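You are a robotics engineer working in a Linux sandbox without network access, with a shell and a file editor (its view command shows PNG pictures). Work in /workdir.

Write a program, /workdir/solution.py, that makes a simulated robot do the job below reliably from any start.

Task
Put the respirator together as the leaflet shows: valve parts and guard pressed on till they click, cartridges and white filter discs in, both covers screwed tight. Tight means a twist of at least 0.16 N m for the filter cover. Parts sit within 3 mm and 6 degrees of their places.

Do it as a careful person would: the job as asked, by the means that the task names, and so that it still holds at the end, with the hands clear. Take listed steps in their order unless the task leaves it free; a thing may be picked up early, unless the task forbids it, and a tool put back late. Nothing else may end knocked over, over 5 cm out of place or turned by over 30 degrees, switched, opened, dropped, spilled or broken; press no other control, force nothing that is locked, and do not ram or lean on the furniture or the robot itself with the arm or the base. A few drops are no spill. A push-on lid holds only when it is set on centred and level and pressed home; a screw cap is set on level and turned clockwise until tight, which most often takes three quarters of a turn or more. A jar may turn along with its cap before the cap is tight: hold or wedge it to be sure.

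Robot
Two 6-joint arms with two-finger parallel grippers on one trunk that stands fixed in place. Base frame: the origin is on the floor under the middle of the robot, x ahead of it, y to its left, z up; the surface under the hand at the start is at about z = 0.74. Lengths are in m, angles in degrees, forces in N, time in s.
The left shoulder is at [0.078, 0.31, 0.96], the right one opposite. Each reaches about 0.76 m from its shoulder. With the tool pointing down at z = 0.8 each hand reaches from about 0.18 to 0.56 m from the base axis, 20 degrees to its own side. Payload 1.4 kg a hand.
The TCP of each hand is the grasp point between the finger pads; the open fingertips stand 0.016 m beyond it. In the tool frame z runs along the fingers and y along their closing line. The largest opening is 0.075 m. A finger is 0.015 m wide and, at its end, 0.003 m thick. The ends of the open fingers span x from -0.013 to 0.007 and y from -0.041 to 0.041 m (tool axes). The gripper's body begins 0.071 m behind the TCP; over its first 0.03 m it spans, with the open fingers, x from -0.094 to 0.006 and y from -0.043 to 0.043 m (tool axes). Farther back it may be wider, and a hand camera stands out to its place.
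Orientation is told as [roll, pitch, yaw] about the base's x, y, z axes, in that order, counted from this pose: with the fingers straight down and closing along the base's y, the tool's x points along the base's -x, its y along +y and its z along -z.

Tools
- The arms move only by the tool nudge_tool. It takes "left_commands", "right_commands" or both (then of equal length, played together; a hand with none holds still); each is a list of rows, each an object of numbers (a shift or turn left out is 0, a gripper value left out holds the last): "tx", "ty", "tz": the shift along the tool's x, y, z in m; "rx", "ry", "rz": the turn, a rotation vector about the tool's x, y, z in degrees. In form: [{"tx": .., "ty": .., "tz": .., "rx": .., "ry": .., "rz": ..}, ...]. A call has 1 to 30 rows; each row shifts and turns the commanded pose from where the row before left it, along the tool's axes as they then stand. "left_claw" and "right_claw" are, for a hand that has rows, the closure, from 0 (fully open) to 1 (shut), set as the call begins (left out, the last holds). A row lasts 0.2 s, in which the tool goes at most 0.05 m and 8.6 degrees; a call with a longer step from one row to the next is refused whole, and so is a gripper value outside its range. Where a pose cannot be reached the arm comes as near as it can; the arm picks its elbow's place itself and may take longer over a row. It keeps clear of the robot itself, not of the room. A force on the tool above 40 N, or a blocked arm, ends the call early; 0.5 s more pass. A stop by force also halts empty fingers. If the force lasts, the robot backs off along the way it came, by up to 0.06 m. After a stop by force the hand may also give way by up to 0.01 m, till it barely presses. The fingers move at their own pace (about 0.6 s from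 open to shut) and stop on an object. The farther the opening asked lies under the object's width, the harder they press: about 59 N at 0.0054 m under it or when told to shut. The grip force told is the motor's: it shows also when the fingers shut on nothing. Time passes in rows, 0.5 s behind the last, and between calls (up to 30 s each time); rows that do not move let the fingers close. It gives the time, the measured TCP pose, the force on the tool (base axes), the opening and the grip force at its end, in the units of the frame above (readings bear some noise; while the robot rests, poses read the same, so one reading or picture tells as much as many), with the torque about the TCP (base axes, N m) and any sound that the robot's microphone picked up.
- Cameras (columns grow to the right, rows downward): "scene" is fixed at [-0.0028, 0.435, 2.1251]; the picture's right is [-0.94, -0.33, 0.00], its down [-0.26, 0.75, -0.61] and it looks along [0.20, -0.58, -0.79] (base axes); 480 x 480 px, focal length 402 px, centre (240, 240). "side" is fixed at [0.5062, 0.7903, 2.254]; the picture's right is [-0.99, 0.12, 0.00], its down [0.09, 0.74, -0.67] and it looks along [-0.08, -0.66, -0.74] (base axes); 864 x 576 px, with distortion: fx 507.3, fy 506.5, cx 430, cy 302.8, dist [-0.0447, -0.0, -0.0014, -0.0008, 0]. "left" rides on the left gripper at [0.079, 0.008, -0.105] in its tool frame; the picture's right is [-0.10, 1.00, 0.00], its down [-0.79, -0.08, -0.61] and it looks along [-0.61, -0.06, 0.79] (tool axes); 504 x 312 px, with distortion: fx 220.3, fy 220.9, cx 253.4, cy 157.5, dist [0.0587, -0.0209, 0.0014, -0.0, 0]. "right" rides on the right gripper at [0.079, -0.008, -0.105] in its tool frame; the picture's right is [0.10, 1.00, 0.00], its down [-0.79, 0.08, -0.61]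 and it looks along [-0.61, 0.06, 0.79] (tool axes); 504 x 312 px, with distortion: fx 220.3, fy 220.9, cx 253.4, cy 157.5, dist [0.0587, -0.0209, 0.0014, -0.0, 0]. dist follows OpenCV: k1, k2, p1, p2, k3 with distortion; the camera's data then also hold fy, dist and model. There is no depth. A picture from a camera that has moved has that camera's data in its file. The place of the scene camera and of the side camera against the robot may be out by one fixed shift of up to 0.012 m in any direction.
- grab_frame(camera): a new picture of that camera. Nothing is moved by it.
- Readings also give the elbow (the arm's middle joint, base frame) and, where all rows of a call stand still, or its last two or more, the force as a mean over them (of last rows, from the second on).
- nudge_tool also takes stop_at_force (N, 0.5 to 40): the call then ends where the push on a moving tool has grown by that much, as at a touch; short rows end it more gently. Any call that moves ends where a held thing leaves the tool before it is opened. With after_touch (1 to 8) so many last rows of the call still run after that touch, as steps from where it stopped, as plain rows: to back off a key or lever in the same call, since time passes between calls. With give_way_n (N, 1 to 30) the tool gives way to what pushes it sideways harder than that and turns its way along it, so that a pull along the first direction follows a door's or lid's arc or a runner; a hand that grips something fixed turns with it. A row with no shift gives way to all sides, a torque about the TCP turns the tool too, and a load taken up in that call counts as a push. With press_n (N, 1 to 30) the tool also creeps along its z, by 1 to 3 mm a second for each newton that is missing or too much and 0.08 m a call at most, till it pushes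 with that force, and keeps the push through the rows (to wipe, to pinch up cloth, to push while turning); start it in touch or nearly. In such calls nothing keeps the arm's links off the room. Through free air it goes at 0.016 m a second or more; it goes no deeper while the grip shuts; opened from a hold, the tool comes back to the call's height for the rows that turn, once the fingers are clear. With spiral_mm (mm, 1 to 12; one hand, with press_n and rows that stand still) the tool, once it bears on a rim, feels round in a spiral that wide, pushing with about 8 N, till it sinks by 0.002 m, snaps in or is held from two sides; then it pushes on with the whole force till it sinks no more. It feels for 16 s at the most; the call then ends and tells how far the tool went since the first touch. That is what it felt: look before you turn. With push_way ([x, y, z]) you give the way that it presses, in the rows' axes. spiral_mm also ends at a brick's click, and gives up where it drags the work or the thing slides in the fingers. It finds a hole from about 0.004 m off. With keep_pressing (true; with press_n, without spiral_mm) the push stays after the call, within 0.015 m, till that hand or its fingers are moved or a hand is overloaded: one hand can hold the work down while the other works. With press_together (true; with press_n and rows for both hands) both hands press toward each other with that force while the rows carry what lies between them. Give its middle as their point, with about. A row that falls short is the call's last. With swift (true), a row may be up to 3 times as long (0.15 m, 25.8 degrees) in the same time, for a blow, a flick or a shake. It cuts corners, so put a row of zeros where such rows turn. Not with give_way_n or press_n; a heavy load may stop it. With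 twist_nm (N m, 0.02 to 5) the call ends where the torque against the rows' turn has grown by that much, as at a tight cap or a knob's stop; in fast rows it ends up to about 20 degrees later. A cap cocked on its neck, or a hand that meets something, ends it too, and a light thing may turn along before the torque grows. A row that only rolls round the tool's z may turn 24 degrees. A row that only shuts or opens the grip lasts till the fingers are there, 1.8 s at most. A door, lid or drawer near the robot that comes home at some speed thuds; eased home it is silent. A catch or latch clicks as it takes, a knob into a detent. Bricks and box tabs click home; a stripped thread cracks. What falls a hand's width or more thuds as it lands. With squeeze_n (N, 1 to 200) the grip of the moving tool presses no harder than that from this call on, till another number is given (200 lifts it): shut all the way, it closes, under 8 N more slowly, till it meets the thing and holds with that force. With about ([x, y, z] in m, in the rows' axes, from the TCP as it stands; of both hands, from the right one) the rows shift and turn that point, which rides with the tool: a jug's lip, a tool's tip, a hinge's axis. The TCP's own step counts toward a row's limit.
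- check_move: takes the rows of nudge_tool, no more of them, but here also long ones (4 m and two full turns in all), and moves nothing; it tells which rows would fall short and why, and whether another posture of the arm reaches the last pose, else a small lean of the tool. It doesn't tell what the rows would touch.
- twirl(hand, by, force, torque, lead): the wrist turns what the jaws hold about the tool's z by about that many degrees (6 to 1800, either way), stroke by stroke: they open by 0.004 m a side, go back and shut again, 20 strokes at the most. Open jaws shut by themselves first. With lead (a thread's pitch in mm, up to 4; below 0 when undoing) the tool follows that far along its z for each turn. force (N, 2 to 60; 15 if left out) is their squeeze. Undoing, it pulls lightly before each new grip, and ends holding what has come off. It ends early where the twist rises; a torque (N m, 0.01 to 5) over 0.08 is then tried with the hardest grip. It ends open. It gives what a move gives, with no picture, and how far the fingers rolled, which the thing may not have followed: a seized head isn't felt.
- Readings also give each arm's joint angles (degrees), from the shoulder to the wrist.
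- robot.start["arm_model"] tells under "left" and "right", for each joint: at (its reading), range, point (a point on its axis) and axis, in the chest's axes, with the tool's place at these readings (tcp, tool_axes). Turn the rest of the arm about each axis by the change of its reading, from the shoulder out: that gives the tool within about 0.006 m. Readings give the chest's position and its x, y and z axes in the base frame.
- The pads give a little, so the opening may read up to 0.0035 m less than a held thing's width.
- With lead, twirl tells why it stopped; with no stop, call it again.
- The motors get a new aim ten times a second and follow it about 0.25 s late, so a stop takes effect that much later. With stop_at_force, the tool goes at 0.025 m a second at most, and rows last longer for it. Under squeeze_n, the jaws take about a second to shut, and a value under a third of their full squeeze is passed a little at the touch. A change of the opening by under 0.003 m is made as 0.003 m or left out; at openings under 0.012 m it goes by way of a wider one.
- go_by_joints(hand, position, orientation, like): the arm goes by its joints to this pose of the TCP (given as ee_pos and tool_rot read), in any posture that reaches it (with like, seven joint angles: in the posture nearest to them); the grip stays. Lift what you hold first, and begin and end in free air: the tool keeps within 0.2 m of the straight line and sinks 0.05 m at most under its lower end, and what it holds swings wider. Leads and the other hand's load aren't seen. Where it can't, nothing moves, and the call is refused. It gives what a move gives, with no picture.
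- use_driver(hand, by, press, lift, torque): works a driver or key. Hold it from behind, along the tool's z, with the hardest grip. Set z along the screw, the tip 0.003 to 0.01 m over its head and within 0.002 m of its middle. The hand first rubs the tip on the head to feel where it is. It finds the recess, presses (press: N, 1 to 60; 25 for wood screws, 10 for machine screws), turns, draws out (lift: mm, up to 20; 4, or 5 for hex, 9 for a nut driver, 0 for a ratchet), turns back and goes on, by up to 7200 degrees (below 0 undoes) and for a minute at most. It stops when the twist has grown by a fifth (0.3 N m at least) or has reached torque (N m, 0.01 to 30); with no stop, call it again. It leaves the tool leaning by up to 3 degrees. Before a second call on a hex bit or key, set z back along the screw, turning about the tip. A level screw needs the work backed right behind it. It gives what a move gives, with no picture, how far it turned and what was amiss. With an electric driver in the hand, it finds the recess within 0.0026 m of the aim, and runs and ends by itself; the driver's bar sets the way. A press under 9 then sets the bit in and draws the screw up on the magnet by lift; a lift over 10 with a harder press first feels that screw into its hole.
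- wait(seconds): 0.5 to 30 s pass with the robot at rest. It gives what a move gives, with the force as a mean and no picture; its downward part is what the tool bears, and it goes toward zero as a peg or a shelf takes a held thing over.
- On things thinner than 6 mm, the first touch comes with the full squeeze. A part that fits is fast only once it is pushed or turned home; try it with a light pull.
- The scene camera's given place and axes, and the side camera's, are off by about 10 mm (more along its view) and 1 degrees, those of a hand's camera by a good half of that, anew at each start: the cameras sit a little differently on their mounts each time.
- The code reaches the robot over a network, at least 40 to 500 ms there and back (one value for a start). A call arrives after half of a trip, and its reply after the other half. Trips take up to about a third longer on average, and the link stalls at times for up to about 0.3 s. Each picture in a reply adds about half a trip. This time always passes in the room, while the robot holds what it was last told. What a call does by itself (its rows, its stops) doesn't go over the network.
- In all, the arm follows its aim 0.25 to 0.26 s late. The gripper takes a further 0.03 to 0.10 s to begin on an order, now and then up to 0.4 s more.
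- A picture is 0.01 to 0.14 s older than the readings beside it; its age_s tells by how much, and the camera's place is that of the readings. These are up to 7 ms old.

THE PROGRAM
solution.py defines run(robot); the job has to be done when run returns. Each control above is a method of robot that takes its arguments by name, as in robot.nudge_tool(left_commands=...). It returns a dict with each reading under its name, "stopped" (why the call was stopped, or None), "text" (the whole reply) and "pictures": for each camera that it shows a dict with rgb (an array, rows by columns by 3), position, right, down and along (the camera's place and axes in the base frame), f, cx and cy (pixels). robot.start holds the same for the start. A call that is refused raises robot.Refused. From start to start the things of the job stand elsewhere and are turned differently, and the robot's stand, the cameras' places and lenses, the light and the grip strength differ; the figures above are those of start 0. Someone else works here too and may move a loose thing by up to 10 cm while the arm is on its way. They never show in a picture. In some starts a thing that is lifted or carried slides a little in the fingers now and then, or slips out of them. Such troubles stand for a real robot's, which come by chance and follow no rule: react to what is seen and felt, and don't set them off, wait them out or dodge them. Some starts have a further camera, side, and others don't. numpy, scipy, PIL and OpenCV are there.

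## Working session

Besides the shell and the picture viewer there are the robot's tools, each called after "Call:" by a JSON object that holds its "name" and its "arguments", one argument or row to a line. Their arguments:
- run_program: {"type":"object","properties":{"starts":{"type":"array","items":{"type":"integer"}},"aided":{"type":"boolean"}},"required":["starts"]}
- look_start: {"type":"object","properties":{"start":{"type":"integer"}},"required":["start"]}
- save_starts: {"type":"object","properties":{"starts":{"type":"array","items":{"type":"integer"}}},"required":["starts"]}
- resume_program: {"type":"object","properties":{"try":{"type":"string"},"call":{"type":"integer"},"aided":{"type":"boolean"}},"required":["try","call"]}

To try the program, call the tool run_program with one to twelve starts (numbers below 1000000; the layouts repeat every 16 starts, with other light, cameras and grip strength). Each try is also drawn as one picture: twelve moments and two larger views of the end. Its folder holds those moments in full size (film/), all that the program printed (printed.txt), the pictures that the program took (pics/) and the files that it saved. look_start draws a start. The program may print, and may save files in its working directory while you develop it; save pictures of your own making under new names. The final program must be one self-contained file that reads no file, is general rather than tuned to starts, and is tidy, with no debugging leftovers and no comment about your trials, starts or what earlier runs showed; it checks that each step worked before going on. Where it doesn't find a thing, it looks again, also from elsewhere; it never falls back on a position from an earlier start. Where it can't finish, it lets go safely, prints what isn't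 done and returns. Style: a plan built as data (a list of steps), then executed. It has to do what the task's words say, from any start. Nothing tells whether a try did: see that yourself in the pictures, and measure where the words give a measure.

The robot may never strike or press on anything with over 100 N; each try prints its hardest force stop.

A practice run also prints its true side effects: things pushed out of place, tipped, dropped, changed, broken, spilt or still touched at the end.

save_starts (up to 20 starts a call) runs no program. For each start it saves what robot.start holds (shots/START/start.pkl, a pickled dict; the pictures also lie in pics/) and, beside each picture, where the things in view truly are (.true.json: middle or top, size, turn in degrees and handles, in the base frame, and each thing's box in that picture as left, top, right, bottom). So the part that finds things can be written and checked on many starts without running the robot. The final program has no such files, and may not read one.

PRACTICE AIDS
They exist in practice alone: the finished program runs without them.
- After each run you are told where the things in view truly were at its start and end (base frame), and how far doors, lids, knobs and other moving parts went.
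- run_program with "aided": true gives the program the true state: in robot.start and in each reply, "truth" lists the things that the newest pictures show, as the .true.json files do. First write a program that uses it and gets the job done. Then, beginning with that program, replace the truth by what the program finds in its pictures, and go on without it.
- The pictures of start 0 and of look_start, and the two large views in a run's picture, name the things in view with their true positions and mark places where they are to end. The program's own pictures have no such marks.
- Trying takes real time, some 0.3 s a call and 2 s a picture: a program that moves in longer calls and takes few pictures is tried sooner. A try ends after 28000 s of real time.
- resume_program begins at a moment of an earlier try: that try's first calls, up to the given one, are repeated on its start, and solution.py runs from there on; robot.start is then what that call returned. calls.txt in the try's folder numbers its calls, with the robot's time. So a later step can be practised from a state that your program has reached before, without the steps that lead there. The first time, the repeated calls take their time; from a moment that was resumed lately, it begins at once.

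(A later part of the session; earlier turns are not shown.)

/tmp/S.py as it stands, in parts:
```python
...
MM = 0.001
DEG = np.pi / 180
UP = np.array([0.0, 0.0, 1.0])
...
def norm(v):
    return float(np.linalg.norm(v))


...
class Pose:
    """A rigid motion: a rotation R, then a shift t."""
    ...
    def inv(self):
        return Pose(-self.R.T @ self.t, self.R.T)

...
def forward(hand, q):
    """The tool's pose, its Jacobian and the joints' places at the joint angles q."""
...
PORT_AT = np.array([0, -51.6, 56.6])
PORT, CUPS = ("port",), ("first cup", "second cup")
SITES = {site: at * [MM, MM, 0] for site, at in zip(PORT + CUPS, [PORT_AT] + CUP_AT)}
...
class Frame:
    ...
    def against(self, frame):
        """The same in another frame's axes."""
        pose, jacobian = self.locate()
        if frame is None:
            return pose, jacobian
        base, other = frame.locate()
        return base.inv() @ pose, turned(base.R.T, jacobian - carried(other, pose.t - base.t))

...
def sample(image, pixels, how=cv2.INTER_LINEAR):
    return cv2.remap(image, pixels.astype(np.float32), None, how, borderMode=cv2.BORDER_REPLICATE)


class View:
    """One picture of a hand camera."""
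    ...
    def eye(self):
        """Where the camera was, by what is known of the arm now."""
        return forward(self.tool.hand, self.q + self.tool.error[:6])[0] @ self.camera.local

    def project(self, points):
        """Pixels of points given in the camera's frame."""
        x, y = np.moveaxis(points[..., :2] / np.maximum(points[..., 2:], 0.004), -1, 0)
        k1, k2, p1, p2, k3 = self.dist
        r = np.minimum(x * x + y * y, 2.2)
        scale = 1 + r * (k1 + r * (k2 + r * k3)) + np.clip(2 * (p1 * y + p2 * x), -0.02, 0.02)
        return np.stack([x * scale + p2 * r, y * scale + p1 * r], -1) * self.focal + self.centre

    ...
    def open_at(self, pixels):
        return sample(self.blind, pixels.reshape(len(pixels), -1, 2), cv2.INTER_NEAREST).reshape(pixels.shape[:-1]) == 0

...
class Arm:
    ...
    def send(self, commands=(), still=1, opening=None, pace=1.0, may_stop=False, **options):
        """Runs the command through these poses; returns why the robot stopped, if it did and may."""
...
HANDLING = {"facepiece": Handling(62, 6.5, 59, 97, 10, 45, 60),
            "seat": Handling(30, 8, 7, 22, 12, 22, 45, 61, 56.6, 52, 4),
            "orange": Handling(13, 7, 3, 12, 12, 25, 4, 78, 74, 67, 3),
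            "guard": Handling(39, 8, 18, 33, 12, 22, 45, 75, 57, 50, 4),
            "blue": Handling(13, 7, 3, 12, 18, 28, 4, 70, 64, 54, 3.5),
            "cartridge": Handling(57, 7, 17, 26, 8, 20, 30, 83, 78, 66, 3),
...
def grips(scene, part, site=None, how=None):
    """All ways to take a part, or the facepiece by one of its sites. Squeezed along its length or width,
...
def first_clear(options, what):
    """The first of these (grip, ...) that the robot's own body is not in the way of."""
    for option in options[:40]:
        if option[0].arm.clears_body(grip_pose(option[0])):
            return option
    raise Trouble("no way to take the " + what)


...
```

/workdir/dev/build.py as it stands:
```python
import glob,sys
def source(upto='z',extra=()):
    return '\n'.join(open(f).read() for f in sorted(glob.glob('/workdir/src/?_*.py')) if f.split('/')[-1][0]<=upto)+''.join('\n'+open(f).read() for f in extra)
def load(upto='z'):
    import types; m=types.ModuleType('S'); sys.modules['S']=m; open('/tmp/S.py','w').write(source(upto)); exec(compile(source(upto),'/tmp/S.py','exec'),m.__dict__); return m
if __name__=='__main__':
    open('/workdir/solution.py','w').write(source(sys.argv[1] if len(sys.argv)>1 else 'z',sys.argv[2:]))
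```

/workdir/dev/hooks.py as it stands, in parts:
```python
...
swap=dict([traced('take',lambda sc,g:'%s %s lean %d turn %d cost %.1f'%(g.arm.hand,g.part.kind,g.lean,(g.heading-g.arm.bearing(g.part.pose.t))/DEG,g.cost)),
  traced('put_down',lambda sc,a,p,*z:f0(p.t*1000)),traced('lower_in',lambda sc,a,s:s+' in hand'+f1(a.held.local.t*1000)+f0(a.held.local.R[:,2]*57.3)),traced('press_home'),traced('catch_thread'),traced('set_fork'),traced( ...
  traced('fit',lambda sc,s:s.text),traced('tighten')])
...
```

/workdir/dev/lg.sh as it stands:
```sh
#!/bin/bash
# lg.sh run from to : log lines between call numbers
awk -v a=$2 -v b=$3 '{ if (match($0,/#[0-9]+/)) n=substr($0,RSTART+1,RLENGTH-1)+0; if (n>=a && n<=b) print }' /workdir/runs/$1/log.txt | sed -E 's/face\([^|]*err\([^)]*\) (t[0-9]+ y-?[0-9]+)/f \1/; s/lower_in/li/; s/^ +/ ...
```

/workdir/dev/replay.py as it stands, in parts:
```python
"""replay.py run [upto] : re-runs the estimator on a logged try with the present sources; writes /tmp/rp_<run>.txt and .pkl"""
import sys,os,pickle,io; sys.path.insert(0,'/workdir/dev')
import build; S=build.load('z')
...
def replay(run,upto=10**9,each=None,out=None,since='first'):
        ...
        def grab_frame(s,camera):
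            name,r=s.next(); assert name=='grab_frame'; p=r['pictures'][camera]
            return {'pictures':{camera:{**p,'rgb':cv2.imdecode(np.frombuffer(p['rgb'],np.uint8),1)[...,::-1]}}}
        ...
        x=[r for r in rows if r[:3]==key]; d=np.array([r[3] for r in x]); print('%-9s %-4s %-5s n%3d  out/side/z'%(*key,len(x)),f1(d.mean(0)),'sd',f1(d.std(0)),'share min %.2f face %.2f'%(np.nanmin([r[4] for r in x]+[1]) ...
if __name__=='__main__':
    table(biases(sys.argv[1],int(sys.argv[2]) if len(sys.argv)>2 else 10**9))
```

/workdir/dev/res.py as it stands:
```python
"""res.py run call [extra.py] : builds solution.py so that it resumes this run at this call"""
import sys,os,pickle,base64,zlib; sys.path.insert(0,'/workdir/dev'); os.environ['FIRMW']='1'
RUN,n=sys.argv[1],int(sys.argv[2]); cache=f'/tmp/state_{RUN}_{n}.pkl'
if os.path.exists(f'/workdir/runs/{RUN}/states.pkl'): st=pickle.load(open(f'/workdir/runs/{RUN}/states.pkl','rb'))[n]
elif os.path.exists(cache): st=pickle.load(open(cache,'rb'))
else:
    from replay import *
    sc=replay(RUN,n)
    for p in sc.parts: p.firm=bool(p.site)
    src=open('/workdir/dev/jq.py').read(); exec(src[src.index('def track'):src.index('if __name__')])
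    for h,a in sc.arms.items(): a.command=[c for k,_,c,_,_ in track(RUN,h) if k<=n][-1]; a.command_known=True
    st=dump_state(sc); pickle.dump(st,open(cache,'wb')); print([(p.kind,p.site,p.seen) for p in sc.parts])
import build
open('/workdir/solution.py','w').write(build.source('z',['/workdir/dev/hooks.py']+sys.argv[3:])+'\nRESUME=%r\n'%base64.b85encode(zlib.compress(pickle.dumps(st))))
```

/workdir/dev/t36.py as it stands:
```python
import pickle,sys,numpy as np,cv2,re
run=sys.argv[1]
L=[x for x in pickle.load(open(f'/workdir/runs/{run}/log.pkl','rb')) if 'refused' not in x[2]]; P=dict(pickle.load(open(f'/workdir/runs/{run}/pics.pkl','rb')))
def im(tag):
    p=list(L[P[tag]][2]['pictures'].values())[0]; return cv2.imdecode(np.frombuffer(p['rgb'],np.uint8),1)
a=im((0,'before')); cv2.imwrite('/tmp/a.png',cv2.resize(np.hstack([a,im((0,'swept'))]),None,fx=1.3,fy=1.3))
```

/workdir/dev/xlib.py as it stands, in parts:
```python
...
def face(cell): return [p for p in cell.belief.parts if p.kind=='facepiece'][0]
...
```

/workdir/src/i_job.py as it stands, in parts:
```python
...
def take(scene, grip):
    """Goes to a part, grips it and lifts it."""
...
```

View /tmp/a.png

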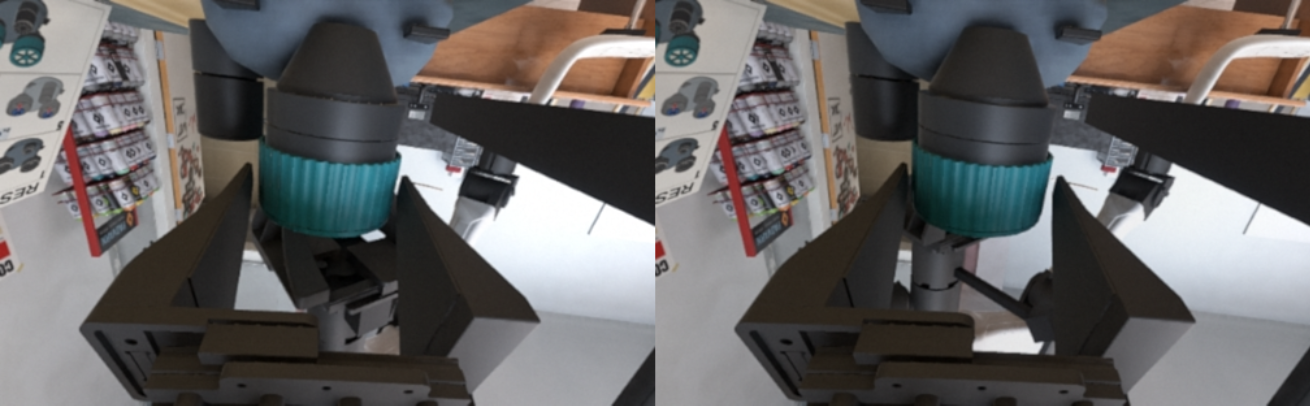

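```bash
cd /workdir && python3 dev/wh2.py 036_start23 | cut -c1-200 | head -12;  bash dev/lg.sh 036_start23 18 75 170 | cut -c1-150; cat >> dev/t36.py <<'EOF'
def g(x): return cv2.GaussianBlur(cv2.cvtColor(x,cv2.COLOR_BGR2GRAY).astype(np.float32),(0,0),0.8)
mask=np.zeros(a.shape[:2],np.uint8); mask[12:120,198:312]=1; mask[:12]=0
def reg(b):
    W=np.eye(2,3,dtype=np.float32); x0,y0,x1,y1=196,30,315,128; W[:,2]=x0,y0
    t=g(a)[y0:y1,x0:x1]; best=cv2.minMaxLoc(cv2.matchTemplate(g(b)[y0-10:y1+10,x0-25:x1+25],t,cv2.TM_CCOEFF_NORMED))[3]; W[:,2]=x0-25+best[0],y0-10+best[1]
    cc,W=cv2.findTransformECC(t,g(b),W,cv2.MOTION_EUCLIDEAN,(3,100,1e-6),None,1)
    c=W@[(x1-x0)/2,(y1-y0),1]-[(x0+x1)/2,y1]; return '(%5.1f %5.2f %5.2f)'%(c[0]*.55,c[1]*.55,np.degrees(np.arcsin(W[1,0])))
for i in range(22): print(i,*[reg(im((i,t))) for t in('before','shut','swept','relaxed','open')])
EOF
python3 dev/t36.py 036_start23
```

```text
3  N13  open  | f(389 -59 87.0 0) f0(1.5 0.6 177 40) f1(0.3 1.5 178 40) w0(-0.5 0.5 152 56) w1(0.3 2.5 217 56)
48 4  N4 jjjjj N4 jjjj N4 jjjjjjjjjjjj shut7  N29 j open jjjjjj | f(389 -59 86.0 0) f0(0.3 1.4 178 40) f1(0.1 0.7 178 40) w0(-1.6 0.3 152 56) w1(0.1 1.7 218 56)
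70 jjjjjjjjjjj shut7  open jjj shut7  | f(388 -59 86.0 0) f0(0.4 0.4 178 40) f1(0.2 -0.3 178 40) w0(-1.6 0.3 152 56) w1(0.1 0.7 218 56)
72  N29  | f(389 -57 88.0 1) f0(0.7 0.7 177 39) f1(-0.4 1.3 178 40) w0(-1.3 0.6 152 55) w1(0.5 2.4 217 56)
76 j open  | f(389 -58 88.0 0) f0(-0.3 -0.3 177 40) f1(0.6 1.4 178 40) w0(-2.3 -0.4 152 56) w1(0.5 2.4 217 56)
84 j shut7  N29  | f(389 -58 87.0 0) f0(0.5 0.6 178 40) f1(0.6 1.4 178 40) w0(-1.5 0.4 153 56) w1(1.3 2.6 218 57)
86 j | f(389 -58 87.0 0) f0(0.5 0.6 178 40) f1(0.6 1.4 178 40) w0(-1.5 0.4 152 56) w1(1.3 2.6 218 57)
88  open  | f(389 -58 87.0 0) f0(-0.5 0.5 178 40) f1(0.6 1.4 178 40) w0(-2.5 0.4 152 56) w1(0.3 1.5 218 56)
95  shut7  N29  | f(389 -57 89.0 0) f0(-0.2 -0.2 177 40) f1(0.6 1.4 178 40) w0(-2.1 -1.2 152 56) w1(-0.2 2.2 217 56)
106 j open jj shut7  | f(389 -57 89.0 0) f0(-0.2 -0.2 177 40) f1(0.6 1.4 178 40) w0(-2.2 -0.2 152 56) w1(-0.2 2.2 217 56)
108  N29  | f(389 -57 88.0 0) f0(-0.3 0.7 178 40) f1(0.6 1.4 178 40) w0(-1.3 0.6 153 56) w1(0.6 1.4 218 57)
112 j open  | f(389 -57 88.0 0) f0(-0.3 0.7 178 40) f1(0.6 1.4 178 40) w0(-2.3 -0.4 153 56) w1(-0.4 1.3 218 56)
>> #20 stroke left lean 0 162 deg, turned 44 fork 76 t=970 real=195
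#22 stroke:1771 l cove on(-0.3 -0.3 73.5) t0.8 true(0.5 0.6 74.5) t0 y257 s95 | cove on(0.4 -0.2 74.8) t0.6 true(0.4 0.5 74.5) t0 y135 s90 F(-6 5 1) w
 trim (0.3 2.4 -2.3) -> (-0.5 -0.1 -2.2) 1
#24 take_aim:1491 l cove on(-0.3 -0.3 73.5) t0.8 true(0.5 0.6 74.5) t0 y257 s93 | cove on(0.5 -0.2 74.7) t0.6 true(0.4 0.5 74.5) t0 y135 s86 F(2 -2 0)
 line_up (-0.3 -0.4 -7.7) -> (-1.2 -0.3 -7.7) 3
#28 take_aim:1491 l cove on(-0.4 -0.3 73.5) t0.8 true(0.5 0.6 74.5) t0 y257 s90 | cove on(0.5 -0.2 74.6) t0.7 true(0.4 0.5 74.5) t0 y135 s87 F(-2 -1 -
 sink (-1.6 -0.4 -8.6) -> (-0.1 -0.2 0.5) 3
 trim (-0.2 -0.3 -4.8) -> (-1.2 -0.4 0.1) 3
 trim (-1.2 -0.5 -5.3) -> (0.5 0.2 -0.6) 1
 trim (0.4 0.1 -5.9) -> (-0.9 -0.0 -1.2) 1
#37 come_round:1507 l cove on(-0.4 -0.3 73.5) t0.8 true(0.5 0.6 74.5) t0 y257 s88 | cove on(0.5 -0.2 74.6) t0.7 true(0.4 0.5 74.5) t0 y135 s80 F(2 -1 
 #38 come_round F(-2.2 1.8 1.1) Tz 0.03 moved(-0.6 0.5 -0.5) yaw -0 w68.8 g7
 #39 sweep F(5.2 -5.2 3.0) Tz 0.05 moved(-0.1 2.9 -0.9) yaw -162 w68.8 g8
 #40 relax F(0.3 0.5 -0.7) Tz 0.01 moved(0.3 0.1 0.3) yaw 0
 trim (0.0 0.0 8.0) -> (1.0 -0.1 -0.2) 2
 trim (1.0 -0.1 7.8) -> (0.7 -0.1 0.0) 2
 trim (0.7 -0.1 9.0) -> (0.4 -0.0 -0.1) 2
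 trim (1.3 0.3 -2.2) -> (1.3 0.3 -2.2) 0
#48 take_aim:1491 l cove on(-0.4 -0.3 72.5) t0.8 true(0.3 1.4 73.5) t0 y97 s95 | cove on(0.5 -0.2 74.6) t0.7 true(0.1 0.7 74.5) t0 y136 s84 F(0 -1 -3)
 line_up (1.2 -0.7 -7.3) -> (-1.6 -0.2 -7.2) 1
#50 take_aim:1491 l cove on(-0.4 -0.3 72.4) t0.8 true(0.3 1.4 73.5) t0 y97 s93 | cove on(0.5 -0.2 74.5) t0.7 true(0.1 0.7 74.5) t0 y136 s86 F(2 -2 -0)
 sink (-1.4 -0.1 -8.2) -> (-0.5 -0.1 -0.9) 3
 trim (-0.6 -0.2 -6.2) -> (0.3 -0.1 0.5) 3
 trim (0.2 -0.2 -4.9) -> (0.8 -0.2 1.2) 2
 trim (0.7 -0.3 -4.1) -> (0.3 -0.0 0.2) 2
#61 come_round:1507 l cove on(-0.4 -0.3 72.3) t0.7 true(0.3 1.4 73.5) t0 y97 s90 | cove on(0.5 -0.2 74.5) t0.7 true(0.1 0.7 74.5) t0 y136 s-,- F(-5 5 
 #62 come_round F(-2.9 3.6 0.1) Tz -0.01 moved(0.2 -0.2 -0.4) yaw -0 w69.2 g7
#64 stroke:2104 l cove on(-0.4 -0.3 72.3) t0.7 true(0.3 1.4 73.5) t0 y97 s92 | cove on(0.5 -0.2 74.5) t0.7 true(0.1 0.7 74.5) t0 y136 s-,- F(1 -1 1) w
 trim (-1.5 1.1 0.4) -> (0.0 0.1 0.4) 3
VARIANT 0 4 0
 SNAP (0, 'before') [0.389, -0.059, 0.787] 86.0 0 [(0, '(-1.6 0.3)'), (1, '(0.1 1.7)')]
 SNAP (0, 'shut') [0.388, -0.059, 0.787] 86.0 0 [(0, '(-1.6 0.3)'), (1, '(0.1 0.7)')]
 SNAP (0, 'swept') [0.389, -0.057, 0.788] 88.0 1 [(0, '(-1.3 0.6)'), (1, '(0.5 2.4)')]
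 #73 relax F(-2.4 1.7 0.1) Tz -0.02 moved(-0.4 0.4 0.5) yaw 0
 SNAP (0, 'relaxed') [0.389, -0.057, 0.788] 88.0 1 [(0, '(-1.3 0.6)'), (1, '(0.5 2.4)')]
 SNAP (0, 'open') [0.389, -0.058, 0.787] 88.0 0 [(0, '(-2.3 -0.4)'), (1, '(0.5 2.4)')]
 SNAP (0, 'scene') [0.389, -0.058, 0.787] 88.0 0 [(0, '(-2.3 -0.4)'), (1, '(0.5 2.4)')]
0 (  0.0 -0.00 -0.00) (  0.0 -0.01 -0.02) ( -1.2  0.65 -0.36) ( -1.2  0.65 -0.38) ( -1.5 -0.39  0.34)
1 ( -1.5 -0.40  0.33) ( -1.5 -0.41  0.32) ( -0.9  0.13 -0.06) ( -0.8  0.13 -0.08) ( -1.0 -0.39  0.30)
2 ( -1.0 -0.39  0.31) ( -0.9 -0.29  0.22) ( -2.5 -0.75  0.57) ( -2.5 -0.73  0.55) ( -2.4 -0.73  0.56)
3 ( -2.4 -0.75  0.54) ( -2.4 -0.74  0.53) ( -1.8 -0.20  0.08) ( -1.8 -0.21  0.10) ( -2.0 -0.74  0.54)
4 ( -2.0 -0.74  0.55) ( -2.2 -0.78  0.53) ( -2.8 -0.94  0.65) ( -2.8 -0.95  0.64) ( -2.8 -0.94  0.62)
5 ( -2.8 -0.95  0.64) ( -2.6 -0.68  0.41) ( -2.4 -0.85  0.56) ( -2.4 -0.84  0.54) ( -2.4 -0.95  0.64)
6 ( -2.4 -0.95  0.64) ( -2.4 -0.95  0.61) ( -3.6 -0.62  0.24) ( -3.6 -0.51  0.10) ( -3.2 -1.26  0.92)
7 ( -3.2 -1.27  0.93) ( -3.2 -1.26  0.93) ( -1.8 -0.43  0.10) ( -1.7 -0.41  0.08) ( -2.2 -1.03  0.68)
8 ( -2.2 -1.03  0.67) ( -2.2 -1.04  0.67) ( -3.9 -0.54 -0.11) ( -3.9 -0.54 -0.10) ( -3.3 -1.51  1.10)
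9 ( -3.4 -1.51  1.09) ( -3.3 -1.46  1.06) (  2.1 -0.24 -0.65) (  2.0 -0.18 -0.66) (  1.0 -0.80  0.18)
10 (  1.0 -0.81  0.18) (  0.9 -0.83  0.17) ( -4.2 -1.07  0.45) ( -4.2 -1.08  0.45) ( -3.9 -1.69  1.18)
11 ( -3.9 -1.69  1.20) ( -3.9 -1.70  1.19) ( -0.5 -0.00 -1.02) ( -0.5  0.01 -1.05) ( -2.0 -1.18  0.19)
12 ( -2.0 -1.18  0.20) ( -1.9 -1.06  0.17) ( -2.1 -0.58 -0.06) ( -2.0 -0.52 -0.09) ( -2.3 -1.25  0.28)
13 ( -2.3 -1.24  0.28) ( -2.3 -1.24  0.26) ( -1.4 -0.79 -0.16) ( -1.3 -0.77 -0.22) ( -1.4 -1.01 -0.03)
14 ( -1.4 -1.02 -0.04) ( -1.4 -1.00 -0.07) ( -1.5 -0.02 -0.64) ( -1.5  0.00 -0.63) ( -1.9 -1.14  0.06)
15 ( -1.9 -1.15  0.07) ( -1.9 -1.16  0.10) ( -1.8 -1.02 -0.05) ( -1.7 -0.99 -0.05) ( -1.8 -1.10  0.02)
16 ( -1.8 -1.11  0.03) ( -1.8 -1.11 -0.00) ( -2.1 -1.19  0.14) ( -2.1 -1.17  0.14) ( -2.1 -1.16  0.11)
17 ( -2.1 -1.17  0.11) ( -2.1 -1.08  0.11) ( -1.2 -0.75 -0.27) ( -1.1 -0.71 -0.29) ( -1.2 -0.95 -0.13)
18 ( -1.2 -0.96 -0.13) ( -1.3 -0.97 -0.11) ( -2.1 -0.71 -0.10) ( -2.2 -0.74 -0.10) ( -2.4 -1.22  0.12)
19 ( -2.4 -1.22  0.13) ( -2.4 -1.19  0.12) ( -1.3 -0.31 -0.61) ( -1.2 -0.29 -0.66) ( -1.5 -1.01 -0.14)
20 ( -1.5 -1.01 -0.14) ( -1.5 -1.01 -0.15) ( -3.3 -0.82  0.09) ( -3.3 -0.82  0.12) ( -3.0 -1.37  0.40)
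21 ( -3.0 -1.37  0.40) ( -2.9 -1.32  0.39) ( -2.2 -0.70 -0.15) ( -2.2 -0.70 -0.16) ( -2.5 -1.30  0.15)
```

```bash
cd /workdir && cat > dev/x_play.py <<'EOF'
def play(scene,step):
    how=HANDLING['facepiece']._replace(width=69,gap=3,low=85,top=108); rng=np.random.default_rng(0); out=[]
    grip=first_clear([(g,) for g in grips(scene,scene.face,CUPS[0],how) if g.arm.hand=='left'],'x')[0]
    take(scene,grip); arm=grip.arm
    def qp(*q): return forward('left',np.array(q)*DEG)[0]
    def snaps(tag,roll):
        for k in range(7):
            arm.send([qp(10+rng.uniform(-1,1),20+rng.uniform(-1,1),80,72,90,roll+rng.uniform(-2,2))]); out.append((tag,scene.robot.grab_frame(camera='left')['truth']))
    r0=arm.tool.q[5]/DEG; arm.send([qp(10,20,80,72,90,r0)],pace=0.5); snaps('first',r0)
    for roll in (0,90,-90,45):
        arm.send([qp(10,20,80,72,90,roll),qp(10,20,80,-5,90,roll)],pace=0.7)
        arm.send([qp(10,20,80+d,-5,90,roll) for d in (2,-2)*5])
        arm.send([qp(10,20,80,72,90,roll)],pace=0.5); snaps(roll,roll)
    pickle.dump(out,open('play.pkl','wb')); raise KeyboardInterrupt
PLAN=[s._replace(skill=play) if 'screw' in s.text else s for s in PLAN]
EOF
OMP_NUM_THREADS=1 python3 dev/res.py 035_start23 370 dev/x_play.py; grep -n "" runs/035_start23/calls.txt | sed -n '1043,1048p' | cut -c1-150
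```

```text
1043:1043 1133.5 s nudge_tool
1044:1044 1135.3 s nudge_tool
1045:1045 1136.7 s nudge_tool
1046:1046 1142.7 s nudge_tool
1047:1047 1148.2 s nudge_tool
1048:1048 1153.9 s nudge_tool
```

Call:
{"name": "resume_program", "arguments": {
  "try": "035_start23",
  "call": 1046,
  "aided": true
}}

```text
start 23: the program ran to its end; ended at 1273 s after 111 calls; force stops 0; side effects: mask cover0 is still touched; picture: runs/037_start23/film.png
truly, at the start (base frame, m): respirator facepiece middle [0.506, -0.087, 0.787], turned 91.0 degrees; filter cartridge middle [0.481, 0.075, 0.761], turned -79.0 degrees; white filter disc middle [0.42, 0.215, 0.758], turned -90.0 degrees; filter cartridge middle [0.372, -0.224, 0.761], turned -114.0 degrees; white filter disc middle [0.42, -0.315, 0.758], turned -90.0 degrees; valve seat middle [0.4, 0.044, 0.76], turned 140.0 degrees; orange valve disc middle [0.383, -0.07, 0.754], turned -5.0 degrees; valve guard middle [0.375, -0.125, 0.765], turned -90.0 degrees; blue valve disc middle [0.302, 0.028, 0.746], turned -164.0 degrees; filter cover middle [0.451, 0.308, 0.761], turned 72.0 degrees; blue valve disc middle [0.461, -0.426, 0.746], turned 93.0 degrees; filter cover middle [0.641, -0.325, 0.762], turned -130.0 degrees; respirator board middle [0.47, -0.05, 0.748], turned -90.0 degrees
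truly, at the end (base frame, m): respirator facepiece middle [0.455, 0.196, 0.906], turned 157.0 degrees; white filter disc middle [0.404, 0.209, 0.962], turned -38.0 degrees; white filter disc middle [0.492, 0.171, 0.963], turned 26.0 degrees; valve guard middle [0.476, 0.245, 0.932], turned -21.0 degrees; filter cover middle [0.408, 0.208, 0.953], turned 97.0 degrees; filter cover middle [0.496, 0.17, 0.959], turned -67.0 degrees; respirator board middle [0.47, -0.05, 0.748], turned -90.0 degrees; respirator leaflet middle [0.754, -0.042, 0.873], turned -91.0 degrees
ABORTED
```

```bash
cd /workdir && python3 - <<'EOF'
import pickle,numpy as np
from scipy.spatial.transform import Rotation as Ro
np.set_printoptions(precision=1,suppress=True,linewidth=200)
O=pickle.load(open('runs/037_start23/play.pkl','rb')); res={}
for tag,T in O:
    g=lambda n:np.array([t['centre'] for t in T if n in t['name']])*1000
    f=[t for t in T if 'facep' in t['name']][0]; C,W,G,K=g('cover'),g('white'),g('guard'),g('cartr')
    R0=Ro.from_euler('z',f['yaw'],degrees=True); fc=np.array(f['centre'])*1000
    C=C[np.argsort(-R0.inv().apply(C-fc)[:,0])]
    P=np.vstack([fc,C,G]); M=np.array([[0,0,39],[48,10,86],[-48,10,91],[0,-51.6,67.5]])[:len(P)]
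    R=Ro.align_vectors(P-P.mean(0),M-M.mean(0))[0]
    for nm,X in(('w',W),('k',K)):
      for w in X:
        k=np.argmin(np.linalg.norm(C-w,axis=1)); res.setdefault((tag,nm,int(k)),[]).append(R.inv().apply(w-C[k]))
    res.setdefault((tag,'tilt'),[]).append([f['tilt'],0,0])
for k,v in res.items(): print(k,len(v),np.mean(v,0),'r=%.1f'%np.hypot(*np.mean(v,0)[:2]))
EOF
```

```text
('first', 'w', 0) 7 [-2.9 -0.9  9.1] r=3.0
('first', 'w', 1) 7 [-0.5  0.9  3.8] r=1.0
('first', 'tilt') 7 [3. 0. 0.] r=3.0
(0, 'w', 0) 7 [1.2 3.5 9.4] r=3.7
(0, 'w', 1) 7 [1.8 3.5 3.6] r=4.0
(0, 'tilt') 7 [3. 0. 0.] r=3.0
(90, 'w', 0) 7 [ 3.4 -2.8  9.3] r=4.4
(90, 'w', 1) 7 [ 2.7 -3.5  3.6] r=4.4
(90, 'tilt') 7 [8.3 0.  0. ] r=8.3
(-90, 'w', 0) 7 [-4.   1.9  9.6] r=4.4
(-90, 'w', 1) 7 [-3.8  1.4  3.8] r=4.0
(-90, 'k', 0) 7 [-1.3  0.5 -6.6] r=1.4
(-90, 'tilt') 7 [12.4  0.   0. ] r=12.4
(45, 'w', 0) 7 [4.3 1.5 9.5] r=4.5
(45, 'w', 1) 7 [3.8 1.6 4. ] r=4.1
(45, 'tilt') 7 [3. 0. 0.] r=3.0
```

```bash
cd /workdir && cat > dev/crop.py <<'EOF'
import pickle,sys,numpy as np,cv2
run=sys.argv[1]; L=[x for x in pickle.load(open(f'/workdir/runs/{run}/log.pkl','rb')) if 'refused' not in x[2]]; ims=[]
for n in map(int,sys.argv[2:]):
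    p=list(L[n][2]['pictures'].values())[0]; im=cv2.imdecode(np.frombuffer(p['rgb'],np.uint8),1)
    b,g,r=[im[...,i].astype(int) for i in range(3)]; m=np.uint8((g>r+25)&(b>r+25)&(g>b-25)); m=cv2.morphologyEx(m,cv2.MORPH_CLOSE,np.ones((9,9)))
    k,lab,st,c=cv2.connectedComponentsWithStats(m); i=1+np.argmin([np.hypot(*(c[j]-[252,150]))+1e3*(st[j,4]<1500) for j in range(1,k)])
    ims.append(cv2.resize(cv2.getRectSubPix(im,(140,125),(float(round(c[i][0])),float(round(c[i][1]))))[::-1,::-1],None,fx=3,fy=3,interpolation=cv2.INTER_CUBIC))
while len(ims)%3: ims.append(0*ims[0])
cv2.imwrite('/tmp/a.png',np.vstack([np.hstack(ims[i:i+3]) for i in range(0,len(ims),3)]))
EOF
python3 dev/crop.py 035_start23 215 264 313 339 351 366
```

```text
(no output)
```

View /tmp/a.png

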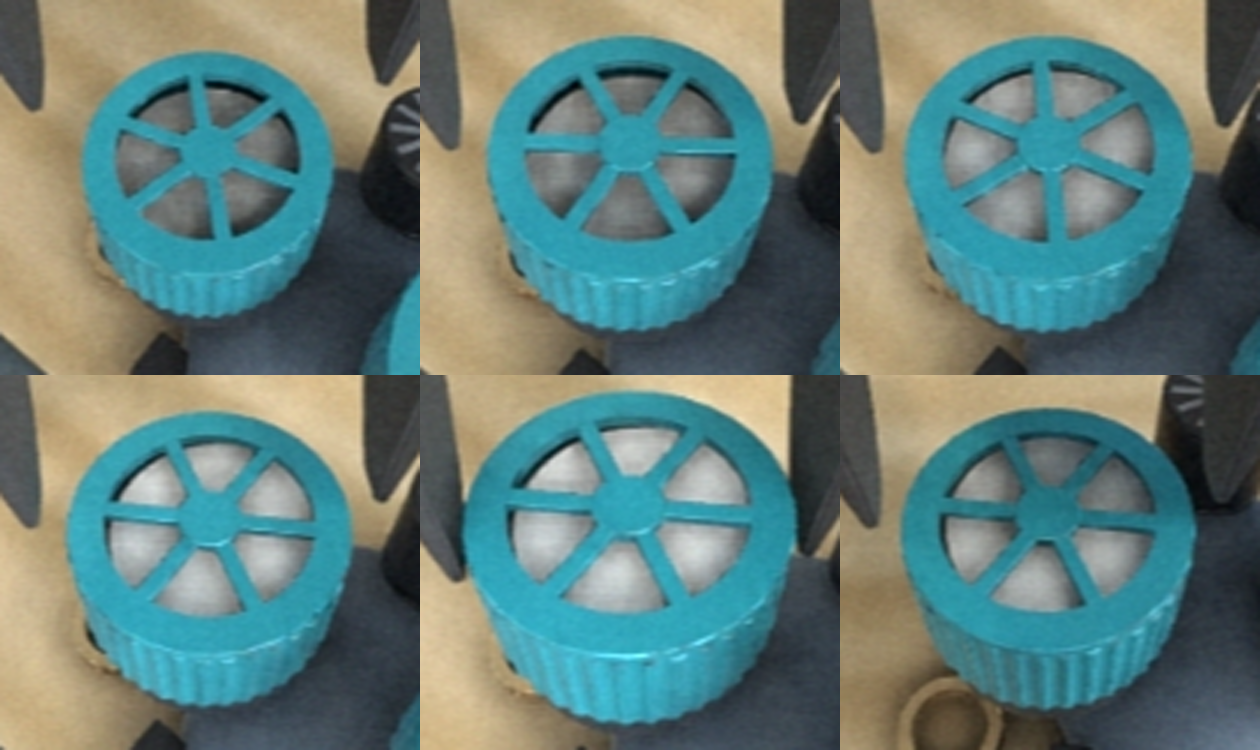

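```bash
cd /workdir && cat > dev/t37.py <<'EOF'
from replay import *
run=sys.argv[1]; out=[]
def each(sc,who,arm,parts,bad):
    for c in sc.covers:
        if np.mean(sc.view.found.get(c,0))>0.7 and who!='set_fork':
            cam=sc.view.camera; rel=c.against(cam)[0]; fc=sc.face.against(cam)[0]
            out.append(dict(n=sc.robot.n,who=who,site=c.site,rel=(rel.t,rel.R),face=(fc.t,fc.R),z=c.local.t[2],rgb=sc.view.rgb.astype(np.uint8),blind=sc.view.blind,focal=sc.view.focal,centre=sc.view.centre,dist=sc.view.dist,truth=sc.robot.seen))
replay(run,10**9,each); pickle.dump(out,open(f'/tmp/cov_{run}.pkl','wb')); print(len(out))
EOF
export OMP_NUM_THREADS=1; (python3 dev/t37.py 035_start23 & python3 dev/t37.py 036_start23; wait) 2>&1 | tail -5
cat > dev/t38.py <<'EOF'
import sys; sys.path.insert(0,'/workdir/dev')
import build,pickle,types; S=build.load('z'); from S import *
def view_of(d):
    v=View.__new__(View); v.rgb=d['rgb'].astype(np.float32); v.focal,v.centre,v.dist,v.blind=d['focal'],d['centre'],d['dist'],d['blind']; return v
def plane(d,z=96.7):
    rel=Pose(*d['rel']); return Pose(rel(UP*(z*MM-d['z'])),Pose(*d['face']).R)
if __name__=='__main__':
    D=pickle.load(open(f'/tmp/cov_{sys.argv[1]}.pkl','rb')); ims=[]
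    for d in D:
        if d['site']=='first cup' and d['n'] in map(int,sys.argv[2:]):
            v=view_of(d); P=plane(d); g=np.arange(-34,34.1,0.25)*MM; X=np.dstack([*np.meshgrid(g,-g),np.zeros((len(g),len(g)))])
            im=np.clip(sample(v.rgb,v.project(P(X)),cv2.INTER_CUBIC),0,255).astype(np.uint8)[...,::-1].copy()
            for a in np.arange(0,360,5)*DEG: cv2.circle(im,(int(round(136+4*28.2*np.cos(a))),int(round(136+4*28.2*np.sin(a)))),0,(0,0,255),-1)
            cv2.putText(im,'%d z%.1f'%(d['n'],d['z']*1000),(2,12),0,0.45,(255,255,255)); ims.append(im)
    while len(ims)%5: ims.append(0*ims[0])
    cv2.imwrite('/tmp/a.png',np.vstack([np.hstack(ims[i:i+5]) for i in range(0,len(ims),5)]))
EOF
python3 -c "
import pickle
print([(d['n'],d['who'][:3]) for d in pickle.load(open('/tmp/cov_035_start23.pkl','rb')) if d['site']=='first cup'])"
```

```text
48
104
[(69, 'lea'), (71, 'lea'), (136, 'put'), (148, 'put'), (151, 'tak'), (153, 'tak'), (174, 'tak'), (177, 'low'), (179, 'low'), (181, 'low'), (186, 'low'), (190, 'des'), (192, 'des'), (194, 'des'), (196, 'tak'), (198, 'tak'), (201, 'low'), (204, 'low'), (206, 'cat'), (210, 'lea'), (212, 'lea'), (215, 'tig'), (233, 'str'), (235, 'tak'), (240, 'tak'), (252, 'com'), (264, 'str'), (267, 'tak'), (269, 'tak'), (277, 'com'), (289, 'str'), (292, 'tak'), (294, 'tak'), (301, 'com'), (313, 'str'), (316, 'tak'), (318, 'tak'), (326, 'com'), (339, 'str'), (341, 'tak'), (343, 'tak'), (351, 'com'), (366, 'tig'), (373, 'tig'), (386, 'str'), (389, 'tak'), (410, 'str'), (413, 'tak'), (415, 'tak'), (438, 'str'), (441, 'tak'), (443, 'tak'), (463, 'str'), (466, 'tak'), (468, 'tak'), (490, 'str'), (493, 'tak'), (497, 'tak'), (524, 'tig')]
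```

```bash
cd /workdir && python3 dev/t38.py 035_start23 71 204 215 233 252 264 277 289 301 313 326 339 351 366 373 386 410 463 490 524
```

```text
(no output)
```

View /tmp/a.png

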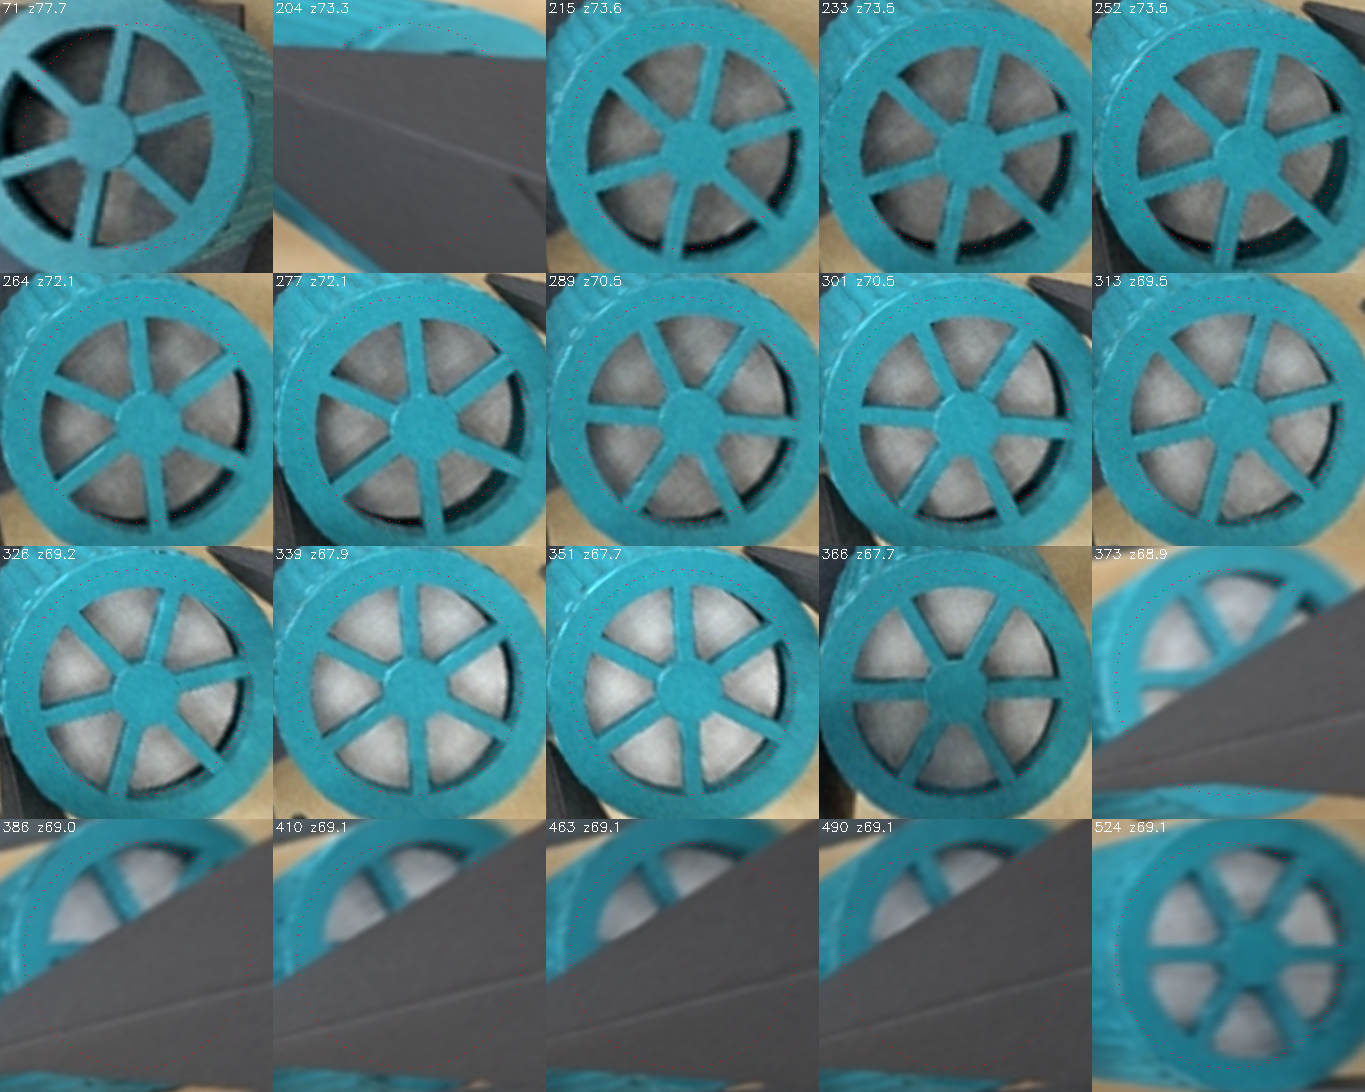

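```bash
cd /workdir && cat > dev/t39.py <<'EOF'
from t38 import *
def edge(d,R=27.9):
    v=view_of(d); P=plane(d); eye=P.inv().t; a0=np.arctan2(-eye[1],-eye[0]); A=a0+np.arange(-70,71,2)*DEG; r=np.arange(20,32,0.1)*MM
    X=np.dstack([np.outer(np.cos(A),r),np.outer(np.sin(A),r),np.zeros((len(A),len(r)))]); px=v.project(P(X)); im=sample(v.rgb,px,cv2.INTER_CUBIC)
    red=im[...,0]; grey=np.abs(im[...,1]-im[...,0])<0.2*im[...,1]; rows=[];vals=[]
    green=gaussian_filter1d(im[...,1],2,axis=1)
    for i,a in enumerate(A):
        if not grey[i,5:25].all() or not v.open_at(px[i]).all(): continue
        g=np.gradient(gaussian_filter1d(red[i],3)); k=g.argmin()
        if k+15<len(r) and green[i,k:k+15].min()<0.55*green[i,max(k-12,0)]: rows.append([np.cos(a),np.sin(a)]); vals.append(r[k]/MM-R)
    if len(rows)<8: return None
    rows,vals=np.array(rows),np.array(vals); w=np.ones(len(vals))
    for _ in range(5): x=np.linalg.lstsq(rows*w[:,None],vals*w,rcond=None)[0]; e=vals-rows@x; w=1/np.sqrt(1+(e/0.3)**2)
    return x,len(vals),np.median(np.abs(e)),a0/DEG
if __name__=='__main__':
  for d in pickle.load(open(f'/tmp/cov_{sys.argv[1]}.pkl','rb')):
    if d['who'] in('stroke','come_round','tighten') and (e:=edge(d)): print(d['n'],d['who'][:6],d['site'][:3],'(%.1f %.1f) n%d e%.2f dir %d z%.1f'%(*e[0],*e[1:],d['z']*1000))
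EOF
python3 dev/t39.py 035_start23; echo; python3 dev/t39.py 036_start23
```

```text
215 tighte fir (-0.8 0.9) n37 e0.16 dir -51 z73.6
215 tighte sec (0.7 1.1) n38 e0.08 dir -120 z74.8
233 stroke fir (-1.2 1.1) n43 e0.13 dir -50 z73.5
233 stroke sec (0.7 1.5) n33 e0.09 dir -120 z74.5
252 come_r fir (-1.4 1.4) n42 e0.13 dir -47 z73.5
252 come_r sec (0.8 1.8) n31 e0.08 dir -120 z74.4
264 stroke fir (-1.8 0.7) n41 e0.09 dir -51 z72.1
264 stroke sec (0.1 1.4) n31 e0.10 dir -122 z74.4
277 come_r fir (-2.3 0.9) n46 e0.10 dir -48 z72.1
277 come_r sec (0.4 1.7) n32 e0.08 dir -122 z74.4
289 stroke fir (-2.3 0.6) n39 e0.10 dir -51 z70.5
289 stroke sec (-0.2 1.3) n29 e0.12 dir -122 z74.4
301 come_r fir (-2.9 0.8) n44 e0.12 dir -47 z70.5
301 come_r sec (0.2 1.6) n31 e0.12 dir -122 z74.4
313 stroke fir (-2.3 0.6) n31 e0.10 dir -49 z69.5
313 stroke sec (-0.4 1.2) n31 e0.06 dir -122 z74.4
326 come_r fir (-2.6 0.8) n37 e0.08 dir -47 z69.2
326 come_r sec (0.0 1.6) n31 e0.06 dir -122 z74.4
339 stroke fir (-3.5 0.1) n32 e0.09 dir -49 z67.9
339 stroke sec (-0.2 1.3) n30 e0.09 dir -121 z74.4
351 come_r fir (-3.7 0.8) n43 e0.20 dir -46 z67.7
351 come_r sec (0.1 1.7) n30 e0.15 dir -121 z74.4
366 tighte fir (-2.9 0.9) n22 e0.10 dir -82 z67.7
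366 tighte sec (-0.4 1.0) n21 e0.10 dir -133 z74.5
373 tighte sec (-0.5 1.5) n29 e0.09 dir 46 z74.5
386 stroke sec (-0.2 1.2) n37 e0.11 dir 47 z74.5
397 come_r sec (-0.3 1.3) n42 e0.15 dir 50 z74.5
410 stroke sec (0.2 0.5) n25 e0.10 dir 46 z73.0
426 come_r sec (0.3 0.2) n40 e0.19 dir 50 z72.7
451 come_r sec (0.3 -0.1) n33 e0.11 dir 51 z71.3

3 tighte fir (-0.8 0.9) n36 e0.08 dir -53 z73.5
3 tighte sec (0.2 1.1) n39 e0.07 dir -121 z75.2
22 stroke fir (-1.2 1.1) n43 e0.11 dir -51 z73.5
22 stroke sec (0.4 1.4) n35 e0.07 dir -121 z74.8
37 come_r fir (-1.4 1.2) n43 e0.10 dir -48 z73.5
37 come_r sec (0.7 1.6) n31 e0.10 dir -121 z74.6
61 come_r fir (-1.1 -0.9) n25 e0.18 dir 151 z72.3
64 stroke fir (-1.1 -0.8) n27 e0.18 dir 151 z72.3
78 stroke fir (-3.0 0.5) n37 e0.15 dir -50 z73.8
78 stroke sec (0.9 2.1) n31 e0.12 dir -120 z74.5
90 stroke fir (-1.4 -0.7) n19 e0.23 dir 149 z72.4
101 stroke fir (-3.0 0.5) n35 e0.12 dir -51 z73.6
101 stroke sec (0.4 2.0) n30 e0.13 dir -118 z74.5
114 stroke fir (-2.3 -0.9) n22 e0.25 dir 148 z72.8
125 stroke fir (-3.1 0.5) n35 e0.09 dir -53 z73.8
125 stroke sec (-0.1 1.9) n29 e0.08 dir -117 z74.5
137 stroke fir (-2.2 -0.6) n26 e0.22 dir 146 z73.1
148 stroke fir (-2.4 0.8) n39 e0.13 dir -55 z73.6
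148 stroke sec (-0.2 1.7) n28 e0.08 dir -117 z74.5
160 stroke fir (-1.0 -1.2) n26 e0.14 dir 148 z72.4
173 stroke fir (-3.0 0.8) n36 e0.11 dir -54 z73.4
173 stroke sec (-0.3 1.5) n26 e0.09 dir -115 z74.5
185 stroke fir (-1.2 -1.3) n19 e0.11 dir 153 z72.6
198 stroke fir (-2.7 0.6) n36 e0.10 dir -52 z73.3
198 stroke sec (-0.1 0.7) n26 e0.10 dir -114 z74.4
210 stroke fir (-0.8 -2.1) n30 e0.26 dir 153 z72.5
223 stroke fir (-3.0 -0.2) n33 e0.11 dir -47 z73.3
223 stroke sec (-1.0 0.3) n22 e0.07 dir -112 z74.4
234 stroke fir (-0.8 -1.9) n28 e0.18 dir 152 z72.5
246 stroke fir (-3.0 -0.6) n33 e0.11 dir -47 z73.6
246 stroke sec (-0.5 0.6) n21 e0.09 dir -111 z74.4
259 stroke fir (-1.3 -1.7) n28 e0.07 dir 152 z72.8
271 stroke fir (-2.4 -0.2) n32 e0.14 dir -47 z73.6
271 stroke sec (-0.9 0.3) n19 e0.06 dir -110 z74.3
283 stroke fir (-1.2 -0.9) n26 e0.11 dir 152 z73.3
297 stroke fir (-2.5 -0.1) n36 e0.12 dir -48 z73.5
297 stroke sec (-1.4 0.1) n21 e0.07 dir -110 z74.3
308 stroke fir (-2.0 -1.8) n25 e0.09 dir 151 z73.1
319 stroke fir (-2.4 -0.5) n30 e0.15 dir -49 z73.8
319 stroke sec (-1.5 0.0) n19 e0.08 dir -110 z74.3
```

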